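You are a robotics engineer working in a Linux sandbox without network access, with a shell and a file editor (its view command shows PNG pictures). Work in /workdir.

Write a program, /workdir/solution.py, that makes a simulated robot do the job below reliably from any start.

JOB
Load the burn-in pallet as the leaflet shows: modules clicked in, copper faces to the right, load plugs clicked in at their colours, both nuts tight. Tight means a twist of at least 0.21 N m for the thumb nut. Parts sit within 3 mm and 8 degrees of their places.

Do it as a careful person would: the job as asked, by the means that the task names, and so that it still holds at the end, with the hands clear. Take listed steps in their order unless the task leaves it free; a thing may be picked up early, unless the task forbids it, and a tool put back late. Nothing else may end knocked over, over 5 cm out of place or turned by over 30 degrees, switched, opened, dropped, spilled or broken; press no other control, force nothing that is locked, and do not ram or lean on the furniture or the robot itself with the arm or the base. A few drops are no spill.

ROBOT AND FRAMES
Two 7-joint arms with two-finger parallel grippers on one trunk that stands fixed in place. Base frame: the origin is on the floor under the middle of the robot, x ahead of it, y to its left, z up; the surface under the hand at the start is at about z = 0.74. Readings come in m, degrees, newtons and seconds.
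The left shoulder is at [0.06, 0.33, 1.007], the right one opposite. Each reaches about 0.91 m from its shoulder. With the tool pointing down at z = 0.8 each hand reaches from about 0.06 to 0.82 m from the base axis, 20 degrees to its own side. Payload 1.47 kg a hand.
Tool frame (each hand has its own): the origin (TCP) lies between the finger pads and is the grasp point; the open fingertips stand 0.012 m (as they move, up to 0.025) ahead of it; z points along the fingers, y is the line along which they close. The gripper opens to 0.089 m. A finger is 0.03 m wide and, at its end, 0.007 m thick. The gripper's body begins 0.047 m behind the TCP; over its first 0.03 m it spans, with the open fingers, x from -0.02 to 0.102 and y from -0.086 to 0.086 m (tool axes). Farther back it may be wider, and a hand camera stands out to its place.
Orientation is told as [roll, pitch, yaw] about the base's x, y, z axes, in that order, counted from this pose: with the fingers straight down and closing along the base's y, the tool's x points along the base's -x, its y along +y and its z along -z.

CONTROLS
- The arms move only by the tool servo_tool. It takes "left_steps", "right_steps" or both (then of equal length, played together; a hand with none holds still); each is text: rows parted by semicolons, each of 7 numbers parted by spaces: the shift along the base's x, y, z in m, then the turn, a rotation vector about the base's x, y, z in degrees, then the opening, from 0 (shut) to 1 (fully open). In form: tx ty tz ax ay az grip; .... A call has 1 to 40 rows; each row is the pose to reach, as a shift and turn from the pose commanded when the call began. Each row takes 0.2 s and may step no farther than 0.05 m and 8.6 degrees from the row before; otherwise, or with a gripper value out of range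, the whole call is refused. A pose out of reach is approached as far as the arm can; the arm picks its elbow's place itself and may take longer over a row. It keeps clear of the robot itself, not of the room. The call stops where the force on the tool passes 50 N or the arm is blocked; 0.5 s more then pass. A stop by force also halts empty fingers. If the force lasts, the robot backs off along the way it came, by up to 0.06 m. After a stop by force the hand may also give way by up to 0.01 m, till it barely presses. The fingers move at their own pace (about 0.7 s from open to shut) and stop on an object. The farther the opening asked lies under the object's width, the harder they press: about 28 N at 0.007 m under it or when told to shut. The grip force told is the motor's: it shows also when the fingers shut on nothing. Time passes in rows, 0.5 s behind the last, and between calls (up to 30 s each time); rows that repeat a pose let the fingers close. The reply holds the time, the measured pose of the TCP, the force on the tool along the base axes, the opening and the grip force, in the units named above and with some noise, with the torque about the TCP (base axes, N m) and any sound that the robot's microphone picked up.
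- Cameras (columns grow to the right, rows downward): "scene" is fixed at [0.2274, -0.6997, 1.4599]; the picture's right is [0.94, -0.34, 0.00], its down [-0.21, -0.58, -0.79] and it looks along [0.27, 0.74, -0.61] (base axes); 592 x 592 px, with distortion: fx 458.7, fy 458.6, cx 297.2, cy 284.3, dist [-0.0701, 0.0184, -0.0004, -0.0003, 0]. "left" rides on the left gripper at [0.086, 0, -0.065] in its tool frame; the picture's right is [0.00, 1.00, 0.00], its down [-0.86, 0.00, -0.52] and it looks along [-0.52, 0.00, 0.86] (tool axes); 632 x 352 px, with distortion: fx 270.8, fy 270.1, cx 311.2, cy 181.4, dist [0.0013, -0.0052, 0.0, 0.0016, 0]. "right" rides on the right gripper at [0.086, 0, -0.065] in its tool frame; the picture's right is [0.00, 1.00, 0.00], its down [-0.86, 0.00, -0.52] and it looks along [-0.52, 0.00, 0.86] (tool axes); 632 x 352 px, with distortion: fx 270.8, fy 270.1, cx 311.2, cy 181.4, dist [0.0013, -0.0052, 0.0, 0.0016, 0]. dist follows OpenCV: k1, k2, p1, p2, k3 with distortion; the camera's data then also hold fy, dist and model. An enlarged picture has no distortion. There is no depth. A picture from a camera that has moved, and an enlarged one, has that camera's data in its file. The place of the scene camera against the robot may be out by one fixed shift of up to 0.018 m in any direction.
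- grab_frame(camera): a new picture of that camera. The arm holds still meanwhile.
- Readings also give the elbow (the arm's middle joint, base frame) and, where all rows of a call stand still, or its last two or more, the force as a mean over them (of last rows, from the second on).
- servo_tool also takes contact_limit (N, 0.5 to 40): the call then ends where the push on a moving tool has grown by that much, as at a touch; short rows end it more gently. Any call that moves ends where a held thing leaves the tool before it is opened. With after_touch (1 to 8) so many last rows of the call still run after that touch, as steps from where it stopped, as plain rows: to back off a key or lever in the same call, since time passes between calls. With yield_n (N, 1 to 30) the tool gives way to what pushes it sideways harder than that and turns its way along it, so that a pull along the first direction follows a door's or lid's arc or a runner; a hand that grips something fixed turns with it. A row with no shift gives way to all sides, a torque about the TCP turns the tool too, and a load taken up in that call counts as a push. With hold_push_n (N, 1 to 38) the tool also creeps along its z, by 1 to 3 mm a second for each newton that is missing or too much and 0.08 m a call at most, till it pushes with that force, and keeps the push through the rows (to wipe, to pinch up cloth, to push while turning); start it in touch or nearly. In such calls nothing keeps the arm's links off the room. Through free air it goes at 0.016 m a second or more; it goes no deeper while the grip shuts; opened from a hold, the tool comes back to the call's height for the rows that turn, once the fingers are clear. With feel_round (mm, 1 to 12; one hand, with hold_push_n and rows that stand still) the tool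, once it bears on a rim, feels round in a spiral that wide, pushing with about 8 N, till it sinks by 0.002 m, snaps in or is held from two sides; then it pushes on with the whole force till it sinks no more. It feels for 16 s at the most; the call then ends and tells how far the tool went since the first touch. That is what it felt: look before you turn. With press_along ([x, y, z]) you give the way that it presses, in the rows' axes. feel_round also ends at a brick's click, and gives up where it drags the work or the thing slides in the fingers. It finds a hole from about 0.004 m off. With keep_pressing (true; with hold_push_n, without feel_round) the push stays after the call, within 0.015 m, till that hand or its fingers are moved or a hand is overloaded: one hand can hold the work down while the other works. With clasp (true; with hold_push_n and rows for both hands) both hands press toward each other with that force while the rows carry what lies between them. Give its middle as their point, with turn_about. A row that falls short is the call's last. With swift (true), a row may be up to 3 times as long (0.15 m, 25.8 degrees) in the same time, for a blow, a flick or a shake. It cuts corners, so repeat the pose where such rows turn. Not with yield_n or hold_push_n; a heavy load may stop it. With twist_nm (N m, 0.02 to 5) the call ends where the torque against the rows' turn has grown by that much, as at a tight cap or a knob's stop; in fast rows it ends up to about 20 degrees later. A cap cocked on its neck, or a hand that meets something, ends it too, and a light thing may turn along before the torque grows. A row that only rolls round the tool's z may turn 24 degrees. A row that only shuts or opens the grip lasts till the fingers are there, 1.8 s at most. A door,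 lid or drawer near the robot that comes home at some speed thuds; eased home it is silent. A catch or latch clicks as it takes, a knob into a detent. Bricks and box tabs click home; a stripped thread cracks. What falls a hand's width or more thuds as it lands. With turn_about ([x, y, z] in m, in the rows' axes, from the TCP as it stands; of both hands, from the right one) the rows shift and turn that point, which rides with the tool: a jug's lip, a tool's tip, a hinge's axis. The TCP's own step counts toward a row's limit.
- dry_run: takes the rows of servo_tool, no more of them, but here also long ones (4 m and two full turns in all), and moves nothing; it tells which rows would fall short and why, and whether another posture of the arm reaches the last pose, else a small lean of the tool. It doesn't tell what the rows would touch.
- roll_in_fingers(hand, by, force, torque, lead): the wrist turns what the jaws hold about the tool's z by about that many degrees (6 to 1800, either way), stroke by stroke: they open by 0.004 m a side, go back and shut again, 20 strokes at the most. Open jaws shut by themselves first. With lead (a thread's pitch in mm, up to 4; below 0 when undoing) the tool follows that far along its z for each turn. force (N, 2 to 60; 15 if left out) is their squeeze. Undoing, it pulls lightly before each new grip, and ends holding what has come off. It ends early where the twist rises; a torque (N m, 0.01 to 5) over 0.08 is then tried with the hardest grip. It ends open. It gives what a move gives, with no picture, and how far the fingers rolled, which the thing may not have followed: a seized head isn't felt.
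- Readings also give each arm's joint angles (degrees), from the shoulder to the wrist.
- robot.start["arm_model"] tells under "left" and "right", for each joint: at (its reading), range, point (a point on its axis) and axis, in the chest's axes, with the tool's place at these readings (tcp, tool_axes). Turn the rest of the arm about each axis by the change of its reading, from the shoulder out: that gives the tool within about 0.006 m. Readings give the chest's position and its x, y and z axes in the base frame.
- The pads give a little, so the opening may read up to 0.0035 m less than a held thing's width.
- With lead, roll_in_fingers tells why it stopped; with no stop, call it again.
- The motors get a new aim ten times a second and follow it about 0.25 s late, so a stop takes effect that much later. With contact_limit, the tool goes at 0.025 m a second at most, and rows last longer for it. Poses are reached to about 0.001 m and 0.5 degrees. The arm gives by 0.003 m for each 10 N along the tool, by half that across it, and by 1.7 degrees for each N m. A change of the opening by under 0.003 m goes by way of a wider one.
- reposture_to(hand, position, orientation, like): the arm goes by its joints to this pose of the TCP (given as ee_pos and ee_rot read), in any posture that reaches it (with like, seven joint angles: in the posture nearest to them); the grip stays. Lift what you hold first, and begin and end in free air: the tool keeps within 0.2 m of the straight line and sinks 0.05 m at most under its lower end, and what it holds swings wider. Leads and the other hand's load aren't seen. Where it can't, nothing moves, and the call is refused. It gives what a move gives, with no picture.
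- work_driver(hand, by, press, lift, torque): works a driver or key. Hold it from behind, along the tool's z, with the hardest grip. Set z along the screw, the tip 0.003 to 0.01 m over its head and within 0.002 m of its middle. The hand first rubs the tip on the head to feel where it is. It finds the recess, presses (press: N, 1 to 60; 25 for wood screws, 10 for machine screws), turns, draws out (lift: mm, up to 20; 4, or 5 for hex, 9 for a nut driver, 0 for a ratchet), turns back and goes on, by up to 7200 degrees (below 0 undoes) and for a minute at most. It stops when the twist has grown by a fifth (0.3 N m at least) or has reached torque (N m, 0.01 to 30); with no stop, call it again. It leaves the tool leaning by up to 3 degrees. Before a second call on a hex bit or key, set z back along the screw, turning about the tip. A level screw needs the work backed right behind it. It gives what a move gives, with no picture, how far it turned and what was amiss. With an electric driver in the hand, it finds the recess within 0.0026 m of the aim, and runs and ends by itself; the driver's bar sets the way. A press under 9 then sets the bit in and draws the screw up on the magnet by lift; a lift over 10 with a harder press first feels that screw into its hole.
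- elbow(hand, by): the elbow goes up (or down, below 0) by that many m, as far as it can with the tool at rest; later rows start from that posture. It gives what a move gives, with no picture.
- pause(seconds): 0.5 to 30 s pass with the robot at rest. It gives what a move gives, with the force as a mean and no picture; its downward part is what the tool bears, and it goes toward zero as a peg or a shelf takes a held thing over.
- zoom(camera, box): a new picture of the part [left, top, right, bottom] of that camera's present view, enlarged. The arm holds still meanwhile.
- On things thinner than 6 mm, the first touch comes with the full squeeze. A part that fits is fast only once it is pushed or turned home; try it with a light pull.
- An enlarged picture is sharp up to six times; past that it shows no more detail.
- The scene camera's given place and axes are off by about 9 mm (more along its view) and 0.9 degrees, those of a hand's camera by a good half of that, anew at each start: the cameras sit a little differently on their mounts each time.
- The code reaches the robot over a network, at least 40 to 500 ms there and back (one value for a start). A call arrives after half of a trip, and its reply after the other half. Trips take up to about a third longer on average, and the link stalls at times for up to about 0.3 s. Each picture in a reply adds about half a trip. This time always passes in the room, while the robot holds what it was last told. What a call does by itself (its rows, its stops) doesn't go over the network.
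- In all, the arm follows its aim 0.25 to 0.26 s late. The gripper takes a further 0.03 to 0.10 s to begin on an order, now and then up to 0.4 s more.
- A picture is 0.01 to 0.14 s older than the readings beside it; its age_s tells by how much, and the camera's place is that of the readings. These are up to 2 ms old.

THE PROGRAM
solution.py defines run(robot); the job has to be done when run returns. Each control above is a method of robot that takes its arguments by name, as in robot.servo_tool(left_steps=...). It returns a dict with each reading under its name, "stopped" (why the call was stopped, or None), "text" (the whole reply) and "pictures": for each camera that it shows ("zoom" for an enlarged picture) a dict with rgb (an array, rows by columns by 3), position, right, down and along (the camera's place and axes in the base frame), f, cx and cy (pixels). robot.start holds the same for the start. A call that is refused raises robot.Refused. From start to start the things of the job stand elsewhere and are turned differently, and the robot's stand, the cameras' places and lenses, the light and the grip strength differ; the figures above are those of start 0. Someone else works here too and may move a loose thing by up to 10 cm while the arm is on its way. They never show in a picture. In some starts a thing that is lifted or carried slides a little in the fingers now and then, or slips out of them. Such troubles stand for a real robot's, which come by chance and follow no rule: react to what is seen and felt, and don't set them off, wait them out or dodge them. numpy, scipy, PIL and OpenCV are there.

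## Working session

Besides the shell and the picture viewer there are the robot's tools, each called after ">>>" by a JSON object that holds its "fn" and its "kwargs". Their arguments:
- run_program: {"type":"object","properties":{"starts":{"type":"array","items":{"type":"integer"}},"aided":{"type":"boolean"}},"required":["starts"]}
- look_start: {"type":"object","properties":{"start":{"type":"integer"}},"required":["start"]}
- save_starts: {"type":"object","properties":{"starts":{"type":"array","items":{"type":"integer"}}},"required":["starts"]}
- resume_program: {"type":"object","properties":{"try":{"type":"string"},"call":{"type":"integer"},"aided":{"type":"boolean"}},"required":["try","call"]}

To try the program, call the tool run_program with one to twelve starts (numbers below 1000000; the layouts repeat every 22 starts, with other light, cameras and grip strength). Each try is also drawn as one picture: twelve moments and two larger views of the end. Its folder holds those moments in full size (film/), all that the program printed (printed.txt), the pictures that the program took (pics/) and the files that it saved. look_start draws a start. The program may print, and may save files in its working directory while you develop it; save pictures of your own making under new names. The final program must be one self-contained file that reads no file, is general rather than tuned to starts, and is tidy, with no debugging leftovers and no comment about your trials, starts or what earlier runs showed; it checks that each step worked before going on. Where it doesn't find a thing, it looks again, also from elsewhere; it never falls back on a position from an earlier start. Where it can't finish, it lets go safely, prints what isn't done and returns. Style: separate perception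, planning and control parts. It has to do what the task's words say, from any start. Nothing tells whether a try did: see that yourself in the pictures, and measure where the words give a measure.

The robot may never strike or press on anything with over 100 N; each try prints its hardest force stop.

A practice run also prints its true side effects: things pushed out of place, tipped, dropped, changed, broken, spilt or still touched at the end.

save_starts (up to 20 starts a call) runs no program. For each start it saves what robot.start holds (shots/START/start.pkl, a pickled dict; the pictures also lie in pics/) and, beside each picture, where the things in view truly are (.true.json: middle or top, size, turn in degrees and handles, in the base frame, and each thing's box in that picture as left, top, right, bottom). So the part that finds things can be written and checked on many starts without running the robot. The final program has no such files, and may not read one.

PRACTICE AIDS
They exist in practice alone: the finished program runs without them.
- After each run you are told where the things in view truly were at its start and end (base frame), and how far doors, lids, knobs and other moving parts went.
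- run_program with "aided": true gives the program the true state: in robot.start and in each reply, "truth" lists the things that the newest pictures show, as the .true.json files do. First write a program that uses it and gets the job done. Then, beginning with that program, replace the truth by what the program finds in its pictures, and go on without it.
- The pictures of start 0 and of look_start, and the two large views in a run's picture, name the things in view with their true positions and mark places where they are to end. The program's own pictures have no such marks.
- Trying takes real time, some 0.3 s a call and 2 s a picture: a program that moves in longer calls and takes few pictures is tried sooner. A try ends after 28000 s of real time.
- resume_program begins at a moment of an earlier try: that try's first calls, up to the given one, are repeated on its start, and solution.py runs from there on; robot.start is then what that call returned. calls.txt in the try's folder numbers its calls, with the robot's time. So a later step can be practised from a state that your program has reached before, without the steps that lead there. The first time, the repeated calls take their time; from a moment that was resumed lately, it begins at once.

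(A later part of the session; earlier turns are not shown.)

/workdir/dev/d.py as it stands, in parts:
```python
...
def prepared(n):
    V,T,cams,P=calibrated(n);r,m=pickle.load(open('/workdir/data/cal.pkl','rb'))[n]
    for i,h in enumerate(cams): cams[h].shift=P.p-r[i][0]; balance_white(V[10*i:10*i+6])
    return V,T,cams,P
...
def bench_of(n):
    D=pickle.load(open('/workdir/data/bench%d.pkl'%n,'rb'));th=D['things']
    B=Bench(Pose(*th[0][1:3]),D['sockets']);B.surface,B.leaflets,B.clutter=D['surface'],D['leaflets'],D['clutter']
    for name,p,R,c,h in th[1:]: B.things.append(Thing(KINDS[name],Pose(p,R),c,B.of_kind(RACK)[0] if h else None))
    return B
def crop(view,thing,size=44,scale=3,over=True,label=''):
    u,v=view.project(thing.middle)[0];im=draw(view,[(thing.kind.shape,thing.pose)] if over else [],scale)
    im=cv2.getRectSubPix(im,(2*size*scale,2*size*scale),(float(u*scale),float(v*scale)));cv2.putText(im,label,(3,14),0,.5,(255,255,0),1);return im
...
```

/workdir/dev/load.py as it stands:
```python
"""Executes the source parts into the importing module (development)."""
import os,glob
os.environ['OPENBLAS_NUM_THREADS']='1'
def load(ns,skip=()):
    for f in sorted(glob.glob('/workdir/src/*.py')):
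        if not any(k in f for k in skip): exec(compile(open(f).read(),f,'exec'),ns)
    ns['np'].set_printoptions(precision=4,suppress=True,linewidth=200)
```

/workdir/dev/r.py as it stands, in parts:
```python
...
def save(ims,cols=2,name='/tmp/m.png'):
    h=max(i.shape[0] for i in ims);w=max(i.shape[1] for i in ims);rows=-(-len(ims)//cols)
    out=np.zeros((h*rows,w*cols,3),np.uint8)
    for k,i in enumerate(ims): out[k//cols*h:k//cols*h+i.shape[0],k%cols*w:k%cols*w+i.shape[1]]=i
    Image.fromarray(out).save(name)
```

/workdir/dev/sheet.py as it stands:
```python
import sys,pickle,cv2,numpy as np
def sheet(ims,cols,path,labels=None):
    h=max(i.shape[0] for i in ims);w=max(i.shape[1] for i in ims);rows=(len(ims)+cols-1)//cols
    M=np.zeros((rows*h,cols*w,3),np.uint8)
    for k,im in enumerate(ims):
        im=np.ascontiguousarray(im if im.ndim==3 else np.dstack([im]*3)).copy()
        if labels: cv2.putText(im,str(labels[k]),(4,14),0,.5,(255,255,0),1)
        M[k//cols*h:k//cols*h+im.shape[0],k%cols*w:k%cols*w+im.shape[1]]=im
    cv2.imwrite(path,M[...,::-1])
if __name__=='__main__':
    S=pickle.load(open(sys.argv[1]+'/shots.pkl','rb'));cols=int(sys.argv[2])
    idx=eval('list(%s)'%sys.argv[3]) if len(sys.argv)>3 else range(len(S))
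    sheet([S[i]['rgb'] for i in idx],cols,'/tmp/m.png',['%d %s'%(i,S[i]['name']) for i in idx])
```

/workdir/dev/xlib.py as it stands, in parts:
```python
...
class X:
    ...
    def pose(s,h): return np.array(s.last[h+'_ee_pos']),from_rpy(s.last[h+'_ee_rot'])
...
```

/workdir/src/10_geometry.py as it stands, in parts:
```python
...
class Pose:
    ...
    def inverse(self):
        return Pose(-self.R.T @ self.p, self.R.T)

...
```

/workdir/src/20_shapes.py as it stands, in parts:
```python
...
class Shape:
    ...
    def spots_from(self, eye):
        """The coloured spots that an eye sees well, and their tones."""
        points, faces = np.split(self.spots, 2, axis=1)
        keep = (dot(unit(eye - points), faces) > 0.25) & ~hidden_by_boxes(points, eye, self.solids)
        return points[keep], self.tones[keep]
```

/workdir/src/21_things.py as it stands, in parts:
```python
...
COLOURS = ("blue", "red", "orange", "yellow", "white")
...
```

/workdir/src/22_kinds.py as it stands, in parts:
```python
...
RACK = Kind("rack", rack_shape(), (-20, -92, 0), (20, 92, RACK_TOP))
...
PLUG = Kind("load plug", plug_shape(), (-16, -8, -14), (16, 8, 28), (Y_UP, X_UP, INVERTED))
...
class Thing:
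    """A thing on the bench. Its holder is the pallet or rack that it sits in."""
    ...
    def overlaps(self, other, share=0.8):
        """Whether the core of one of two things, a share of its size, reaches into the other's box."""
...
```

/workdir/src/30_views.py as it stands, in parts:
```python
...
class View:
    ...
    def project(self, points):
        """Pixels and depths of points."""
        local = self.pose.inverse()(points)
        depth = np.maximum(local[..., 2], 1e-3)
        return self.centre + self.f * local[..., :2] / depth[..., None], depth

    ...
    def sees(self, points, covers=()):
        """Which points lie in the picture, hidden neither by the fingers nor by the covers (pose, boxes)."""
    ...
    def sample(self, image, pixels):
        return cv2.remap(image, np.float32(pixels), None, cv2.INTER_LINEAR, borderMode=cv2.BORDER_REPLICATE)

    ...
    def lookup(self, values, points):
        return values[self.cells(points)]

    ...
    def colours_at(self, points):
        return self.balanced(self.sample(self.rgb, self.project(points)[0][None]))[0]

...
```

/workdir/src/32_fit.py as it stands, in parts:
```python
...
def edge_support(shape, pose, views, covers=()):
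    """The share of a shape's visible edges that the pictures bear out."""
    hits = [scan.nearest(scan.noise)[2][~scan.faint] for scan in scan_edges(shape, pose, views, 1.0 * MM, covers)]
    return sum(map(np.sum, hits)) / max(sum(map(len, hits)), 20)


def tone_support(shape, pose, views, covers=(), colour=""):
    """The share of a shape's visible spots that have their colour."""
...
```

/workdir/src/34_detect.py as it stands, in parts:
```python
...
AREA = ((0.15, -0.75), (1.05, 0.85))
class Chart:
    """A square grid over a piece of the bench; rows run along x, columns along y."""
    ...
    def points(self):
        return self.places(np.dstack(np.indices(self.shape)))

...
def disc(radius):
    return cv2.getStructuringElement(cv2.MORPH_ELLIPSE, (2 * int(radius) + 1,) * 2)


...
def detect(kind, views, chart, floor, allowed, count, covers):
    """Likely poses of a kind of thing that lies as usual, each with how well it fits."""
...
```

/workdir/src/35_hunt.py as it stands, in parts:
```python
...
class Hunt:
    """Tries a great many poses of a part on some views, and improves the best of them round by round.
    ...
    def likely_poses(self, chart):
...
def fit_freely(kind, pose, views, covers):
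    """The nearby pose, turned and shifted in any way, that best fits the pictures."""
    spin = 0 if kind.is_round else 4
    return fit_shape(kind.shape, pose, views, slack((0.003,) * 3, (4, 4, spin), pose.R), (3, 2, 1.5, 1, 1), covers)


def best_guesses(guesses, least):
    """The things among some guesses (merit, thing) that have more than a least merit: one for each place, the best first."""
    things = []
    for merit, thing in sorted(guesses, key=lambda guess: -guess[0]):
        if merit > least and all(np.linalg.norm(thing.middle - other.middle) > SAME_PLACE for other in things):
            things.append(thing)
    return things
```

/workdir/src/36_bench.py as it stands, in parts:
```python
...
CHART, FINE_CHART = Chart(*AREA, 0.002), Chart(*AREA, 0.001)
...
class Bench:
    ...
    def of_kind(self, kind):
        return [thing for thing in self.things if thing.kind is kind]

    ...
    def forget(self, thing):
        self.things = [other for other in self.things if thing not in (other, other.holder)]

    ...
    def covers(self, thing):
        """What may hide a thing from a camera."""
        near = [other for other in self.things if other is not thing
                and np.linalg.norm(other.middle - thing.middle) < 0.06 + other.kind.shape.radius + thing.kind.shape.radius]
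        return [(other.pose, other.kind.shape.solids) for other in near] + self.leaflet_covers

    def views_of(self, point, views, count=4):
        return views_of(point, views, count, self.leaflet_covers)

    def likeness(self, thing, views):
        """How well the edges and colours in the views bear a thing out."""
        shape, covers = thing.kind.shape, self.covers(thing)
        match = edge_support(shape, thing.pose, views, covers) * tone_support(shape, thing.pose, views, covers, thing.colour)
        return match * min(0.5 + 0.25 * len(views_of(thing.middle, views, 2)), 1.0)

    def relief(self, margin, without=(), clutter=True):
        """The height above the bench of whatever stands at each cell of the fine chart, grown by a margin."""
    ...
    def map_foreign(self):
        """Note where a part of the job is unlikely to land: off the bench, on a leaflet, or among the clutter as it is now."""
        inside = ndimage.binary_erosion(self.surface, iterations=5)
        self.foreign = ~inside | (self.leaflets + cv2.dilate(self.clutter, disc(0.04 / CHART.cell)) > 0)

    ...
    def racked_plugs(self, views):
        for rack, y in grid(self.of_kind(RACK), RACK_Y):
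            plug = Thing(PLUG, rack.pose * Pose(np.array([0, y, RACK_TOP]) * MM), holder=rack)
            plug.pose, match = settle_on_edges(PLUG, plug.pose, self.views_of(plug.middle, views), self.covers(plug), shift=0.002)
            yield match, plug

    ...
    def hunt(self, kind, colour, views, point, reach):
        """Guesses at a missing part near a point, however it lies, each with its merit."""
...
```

>>> {"fn": "run_program", "kwargs": {"starts": [20,21,101,202,303,404]}}

```text
start 20: the program ran to its end; ended at 1438 s after 465 calls; force stops 0; side effects: none; picture: runs/023_start20/film.png
truly, at the start (base frame, m): burn-in pallet middle [0.504, -0.02, 0.793], turned 178.0 degrees; locking bar middle [0.738, -0.023, 0.746], turned -95.0 degrees; heat sink middle [0.573, -0.303, 0.767], turned 36.0 degrees; heat sink middle [0.872, -0.362, 0.767], turned 3.0 degrees; heat sink middle [0.467, -0.236, 0.767], turned -143.0 degrees; heat sink middle [0.395, -0.336, 0.767], turned 123.0 degrees; heat sink middle [0.567, -0.177, 0.767], turned 169.0 degrees; long sleeve middle [0.833, 0.273, 0.773], turned 50.0 degrees; long sleeve middle [0.888, 0.295, 0.773], turned -151.0 degrees; power module middle [0.465, 0.17, 0.761], turned -114.0 degrees; power module middle [0.51, 0.27, 0.761], turned -127.0 degrees; power module middle [0.561, 0.418, 0.761], turned 29.0 degrees; power module middle [0.586, 0.175, 0.761], turned 170.0 degrees; power module middle [0.65, 0.343, 0.761], turned -135.0 degrees; white load plug middle [0.745, -0.302, 0.748], turned 176.0 degrees; yellow load plug middle [0.644, -0.302, 0.748], turned -127.0 degrees
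truly, at the end (base frame, m): burn-in pallet middle [0.504, -0.02, 0.793], turned 178.0 degrees; locking bar middle [0.504, -0.045, 0.826], turned 178.0 degrees; heat sink middle [0.399, -0.041, 0.793], turned -2.0 degrees; heat sink middle [0.607, -0.048, 0.793], turned -2.0 degrees; heat sink middle [0.503, -0.046, 0.793], turned 178.0 degrees; heat sink middle [0.556, -0.047, 0.793], turned 178.0 degrees; heat sink middle [0.452, -0.044, 0.793], turned 179.0 degrees; long sleeve middle [0.353, -0.041, 0.787], turned 17.0 degrees; long sleeve middle [0.654, -0.051, 0.787], turned 147.0 degrees; power module middle [0.4, -0.042, 0.779], turned 178.0 degrees; power module middle [0.504, -0.045, 0.779], turned 178.0 degrees; power module middle [0.607, -0.049, 0.779], turned 178.0 degrees; power module middle [0.556, -0.047, 0.779], turned 178.0 degrees; power module middle [0.451, -0.044, 0.779], turned 178.0 degrees; white load plug middle [0.61, 0.034, 0.777], turned -2.0 degrees; yellow load plug middle [0.558, 0.036, 0.777], turned -2.0 degrees
The pallet is loaded.

start 21: the program ran to its end; ended at 1445 s after 501 calls; force stops 0; side effects: none; picture: runs/023_start21/film.png
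truly, at the start (base frame, m): burn-in pallet middle [0.618, 0.089, 0.793], turned -87.0 degrees; locking bar middle [0.777, 0.066, 0.746], turned -91.0 degrees; heat sink middle [0.518, -0.28, 0.767], turned -58.0 degrees; heat sink middle [0.906, -0.206, 0.767], turned -83.0 degrees; heat sink middle [0.589, -0.165, 0.767], turned -49.0 degrees; heat sink middle [0.868, -0.272, 0.767], turned -151.0 degrees; heat sink middle [0.412, -0.08, 0.767], turned 3.0 degrees; long sleeve middle [0.557, 0.506, 0.773], turned -94.0 degrees; long sleeve middle [0.75, 0.435, 0.773], turned -87.0 degrees; power module middle [0.457, 0.221, 0.761], turned -49.0 degrees; power module middle [0.478, 0.339, 0.761], turned -102.0 degrees; power module middle [0.576, 0.421, 0.761], turned -147.0 degrees; power module middle [0.642, 0.319, 0.761], turned -86.0 degrees; power module middle [0.693, 0.392, 0.761], turned -84.0 degrees; white load plug middle [0.828, -0.192, 0.748], turned 21.0 degrees; yellow load plug middle [0.667, -0.218, 0.748], turned 62.0 degrees
truly, at the end (base frame, m): burn-in pallet middle [0.618, 0.089, 0.793], turned -87.0 degrees; locking bar middle [0.643, 0.09, 0.826], turned -87.0 degrees; heat sink middle [0.644, 0.09, 0.793], turned -87.0 degrees; heat sink middle [0.649, -0.014, 0.793], turned -87.0 degrees; heat sink middle [0.641, 0.142, 0.793], turned -87.0 degrees; heat sink middle [0.646, 0.039, 0.793], turned -87.0 degrees; heat sink middle [0.638, 0.194, 0.793], turned -87.0 degrees; long sleeve middle [0.635, 0.24, 0.787], turned 134.0 degrees; long sleeve middle [0.651, -0.059, 0.787], turned -175.0 degrees; power module middle [0.648, -0.013, 0.779], turned -87.0 degrees; power module middle [0.64, 0.142, 0.779], turned -87.0 degrees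; power module middle [0.643, 0.09, 0.779], turned -87.0 degrees; power module middle [0.638, 0.194, 0.779], turned -87.0 degrees; power module middle [0.646, 0.038, 0.779], turned -87.0 degrees; white load plug middle [0.555, 0.19, 0.777], turned 93.0 degrees; yellow load plug middle [0.557, 0.138, 0.777], turned 93.0 degrees
The pallet is loaded.

start 101: the program ran to its end; ended at 1344 s after 454 calls; force stops 0; side effects: none; picture: runs/023_start101/film.png
truly, at the start (base frame, m): burn-in pallet middle [0.488, 0.068, 0.793], turned -8.0 degrees; locking bar middle [0.764, 0.124, 0.746], turned -90.0 degrees; heat sink middle [0.412, -0.125, 0.767], turned 137.0 degrees; heat sink middle [0.79, -0.217, 0.767], turned -13.0 degrees; heat sink middle [0.326, -0.258, 0.767], turned 24.0 degrees; heat sink middle [0.512, -0.373, 0.767], turned 144.0 degrees; heat sink middle [0.553, -0.135, 0.767], turned 85.0 degrees; long sleeve middle [0.832, 0.408, 0.773], turned 176.0 degrees; long sleeve middle [0.707, 0.41, 0.773], turned 152.0 degrees; power module middle [0.472, 0.228, 0.761], turned -80.0 degrees; power module middle [0.56, 0.387, 0.761], turned 5.0 degrees; power module middle [0.441, 0.427, 0.761], turned -173.0 degrees; power module middle [0.647, 0.256, 0.761], turned -74.0 degrees; power module middle [0.654, 0.316, 0.761], turned -98.0 degrees; white load plug middle [0.694, -0.167, 0.768], turned 1.0 degrees; yellow load plug middle [0.639, -0.339, 0.748], turned -75.0 degrees
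truly, at the end (base frame, m): burn-in pallet middle [0.488, 0.068, 0.793], turned -8.0 degrees; locking bar middle [0.491, 0.092, 0.826], turned -8.0 degrees; heat sink middle [0.492, 0.092, 0.793], turned 172.0 degrees; heat sink middle [0.595, 0.077, 0.793], turned -8.0 degrees; heat sink middle [0.543, 0.085, 0.793], turned 172.0 degrees; heat sink middle [0.44, 0.099, 0.793], turned 172.0 degrees; heat sink middle [0.389, 0.106, 0.793], turned -8.0 degrees; long sleeve middle [0.641, 0.071, 0.787], turned 44.0 degrees; long sleeve middle [0.344, 0.113, 0.787], turned 113.0 degrees; power module middle [0.595, 0.078, 0.779], turned -8.0 degrees; power module middle [0.441, 0.099, 0.779], turned -8.0 degrees; power module middle [0.389, 0.107, 0.779], turned -8.0 degrees; power module middle [0.544, 0.085, 0.779], turned -8.0 degrees; power module middle [0.492, 0.092, 0.779], turned -8.0 degrees; white load plug middle [0.377, 0.025, 0.777], turned -8.0 degrees; yellow load plug middle [0.429, 0.017, 0.777], turned 172.0 degrees
The pallet is loaded.

start 202: the program ran to its end; ended at 1274 s after 502 calls; force stops 0; side effects: none; picture: runs/023_start202/film.png
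truly, at the start (base frame, m): burn-in pallet middle [0.585, 0.105, 0.793], turned -91.0 degrees; locking bar middle [0.756, 0.033, 0.746], turned -88.0 degrees; heat sink middle [0.444, -0.356, 0.767], turned 65.0 degrees; heat sink middle [0.421, 0.163, 0.767], turned -146.0 degrees; heat sink middle [0.543, -0.23, 0.767], turned 20.0 degrees; heat sink middle [0.705, -0.36, 0.767], turned -161.0 degrees; heat sink middle [0.798, -0.194, 0.767], turned 54.0 degrees; long sleeve middle [0.642, 0.485, 0.773], turned 104.0 degrees; long sleeve middle [0.58, 0.312, 0.773], turned 175.0 degrees; power module middle [0.422, 0.271, 0.761], turned -122.0 degrees; power module middle [0.427, 0.391, 0.761], turned 110.0 degrees; power module middle [0.552, 0.469, 0.761], turned -130.0 degrees; power module middle [0.71, 0.286, 0.761], turned -6.0 degrees; power module middle [0.651, 0.419, 0.761], turned -51.0 degrees; white load plug middle [0.698, -0.177, 0.768], turned 0.0 degrees; yellow load plug middle [0.567, -0.123, 0.748], turned -22.0 degrees
truly, at the end (base frame, m): burn-in pallet middle [0.585, 0.106, 0.793], turned -91.0 degrees; locking bar middle [0.756, 0.033, 0.746], turned -88.0 degrees; heat sink middle [0.609, 0.053, 0.793], turned 88.0 degrees; heat sink middle [0.613, 0.209, 0.793], turned 89.0 degrees; heat sink middle [0.61, 0.105, 0.793], turned 88.0 degrees; heat sink middle [0.612, 0.156, 0.793], turned -91.0 degrees; heat sink middle [0.608, 0.001, 0.793], turned 89.0 degrees; long sleeve middle [0.642, 0.485, 0.773], turned 104.0 degrees; long sleeve middle [0.58, 0.312, 0.773], turned 175.0 degrees; power module middle [0.61, 0.104, 0.779], turned -91.0 degrees; power module middle [0.612, 0.209, 0.779], turned -92.0 degrees; power module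 middle [0.609, 0.052, 0.779], turned -91.0 degrees; power module middle [0.611, 0.157, 0.779], turned -91.0 degrees; power module middle [0.607, 0.0, 0.779], turned -91.0 degrees; white load plug middle [0.698, -0.177, 0.768], turned 0.0 degrees; yellow load plug middle [0.567, -0.123, 0.748], turned -22.0 degrees
Stopped: a orange load plug was not found.
Not done: 3 x load plug, 2 x sleeve, 1 x locking bar, 2 x thumb nut, tightening the nuts.

start 303: the program ran to its end; ended at 1384 s after 479 calls; force stops 0; side effects: none; picture: runs/023_start303/film.png
truly, at the start (base frame, m): burn-in pallet middle [0.591, 0.1, 0.793], turned -89.0 degrees; locking bar middle [0.74, 0.094, 0.746], turned -81.0 degrees; heat sink middle [0.421, -0.066, 0.767], turned -8.0 degrees; heat sink middle [0.519, -0.376, 0.767], turned -170.0 degrees; heat sink middle [0.536, -0.218, 0.767], turned 2.0 degrees; heat sink middle [0.451, -0.225, 0.767], turned 44.0 degrees; heat sink middle [0.408, 0.159, 0.767], turned -93.0 degrees; long sleeve middle [0.838, 0.361, 0.773], turned -77.0 degrees; long sleeve middle [0.333, 0.16, 0.773], turned -152.0 degrees; power module middle [0.522, 0.337, 0.761], turned -107.0 degrees; power module middle [0.567, 0.422, 0.761], turned -102.0 degrees; power module middle [0.44, 0.435, 0.761], turned 115.0 degrees; power module middle [0.637, 0.306, 0.761], turned -92.0 degrees; power module middle [0.635, 0.356, 0.761], turned 92.0 degrees; white load plug middle [0.628, -0.119, 0.748], turned -129.0 degrees; yellow load plug middle [0.623, -0.267, 0.748], turned -95.0 degrees
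truly, at the end (base frame, m): burn-in pallet middle [0.59, 0.1, 0.793], turned -89.0 degrees; locking bar middle [0.616, 0.101, 0.826], turned -89.0 degrees; heat sink middle [0.614, 0.205, 0.793], turned -89.0 degrees; heat sink middle [0.617, -0.003, 0.793], turned -89.0 degrees; heat sink middle [0.617, 0.049, 0.793], turned 91.0 degrees; heat sink middle [0.616, 0.1, 0.793], turned 91.0 degrees; heat sink middle [0.614, 0.153, 0.793], turned -90.0 degrees; long sleeve middle [0.613, 0.25, 0.787], turned -136.0 degrees; long sleeve middle [0.618, -0.049, 0.787], turned -106.0 degrees; power module middle [0.616, 0.049, 0.779], turned -90.0 degrees; power module middle [0.617, -0.004, 0.779], turned -89.0 degrees; power module middle [0.614, 0.204, 0.779], turned -89.0 degrees; power module middle [0.615, 0.1, 0.779], turned -89.0 degrees; power module middle [0.615, 0.152, 0.779], turned -89.0 degrees; white load plug middle [0.531, 0.204, 0.777], turned 91.0 degrees; yellow load plug middle [0.532, 0.152, 0.777], turned 91.0 degrees
Trouble: the red load plug is not where it was.
The pallet is loaded.

start 404: the program ran to its end; ended at 1497 s after 521 calls; force stops 0; side effects: none; picture: runs/023_start404/film.png
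truly, at the start (base frame, m): burn-in pallet middle [0.6, -0.03, 0.793], turned -92.0 degrees; locking bar middle [0.729, 0.003, 0.746], turned -91.0 degrees; heat sink middle [0.44, -0.388, 0.767], turned 96.0 degrees; heat sink middle [0.511, -0.246, 0.767], turned 157.0 degrees; heat sink middle [0.435, -0.308, 0.767], turned -75.0 degrees; heat sink middle [0.629, -0.451, 0.767], turned -20.0 degrees; heat sink middle [0.387, -0.087, 0.767], turned -172.0 degrees; long sleeve middle [0.579, 0.362, 0.773], turned -155.0 degrees; long sleeve middle [0.773, 0.364, 0.773], turned 176.0 degrees; power module middle [0.439, 0.18, 0.761], turned 77.0 degrees; power module middle [0.545, 0.238, 0.761], turned -96.0 degrees; power module middle [0.487, 0.311, 0.761], turned -145.0 degrees; power module middle [0.689, 0.236, 0.761], turned -82.0 degrees; power module middle [0.749, 0.306, 0.761], turned 64.0 degrees; white load plug middle [0.771, -0.315, 0.748], turned -166.0 degrees; yellow load plug middle [0.801, -0.44, 0.748], turned 94.0 degrees
truly, at the end (base frame, m): burn-in pallet middle [0.599, -0.031, 0.793], turned -93.0 degrees; locking bar middle [0.624, -0.032, 0.826], turned -93.0 degrees; heat sink middle [0.622, -0.084, 0.793], turned -93.0 degrees; heat sink middle [0.624, -0.032, 0.793], turned -93.0 degrees; heat sink middle [0.62, -0.136, 0.793], turned 87.0 degrees; heat sink middle [0.626, 0.02, 0.793], turned 87.0 degrees; heat sink middle [0.629, 0.072, 0.793], turned 87.0 degrees; long sleeve middle [0.617, -0.182, 0.787], turned -142.0 degrees; long sleeve middle [0.631, 0.118, 0.787], turned 83.0 degrees; power module middle [0.622, -0.083, 0.779], turned -93.0 degrees; power module middle [0.619, -0.136, 0.779], turned -93.0 degrees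; power module middle [0.627, 0.02, 0.779], turned -93.0 degrees; power module middle [0.624, -0.032, 0.779], turned -93.0 degrees; power module middle [0.629, 0.072, 0.779], turned -93.0 degrees; white load plug middle [0.546, 0.076, 0.777], turned 87.0 degrees; yellow load plug middle [0.544, 0.024, 0.777], turned 88.0 degrees
The pallet is loaded.
```

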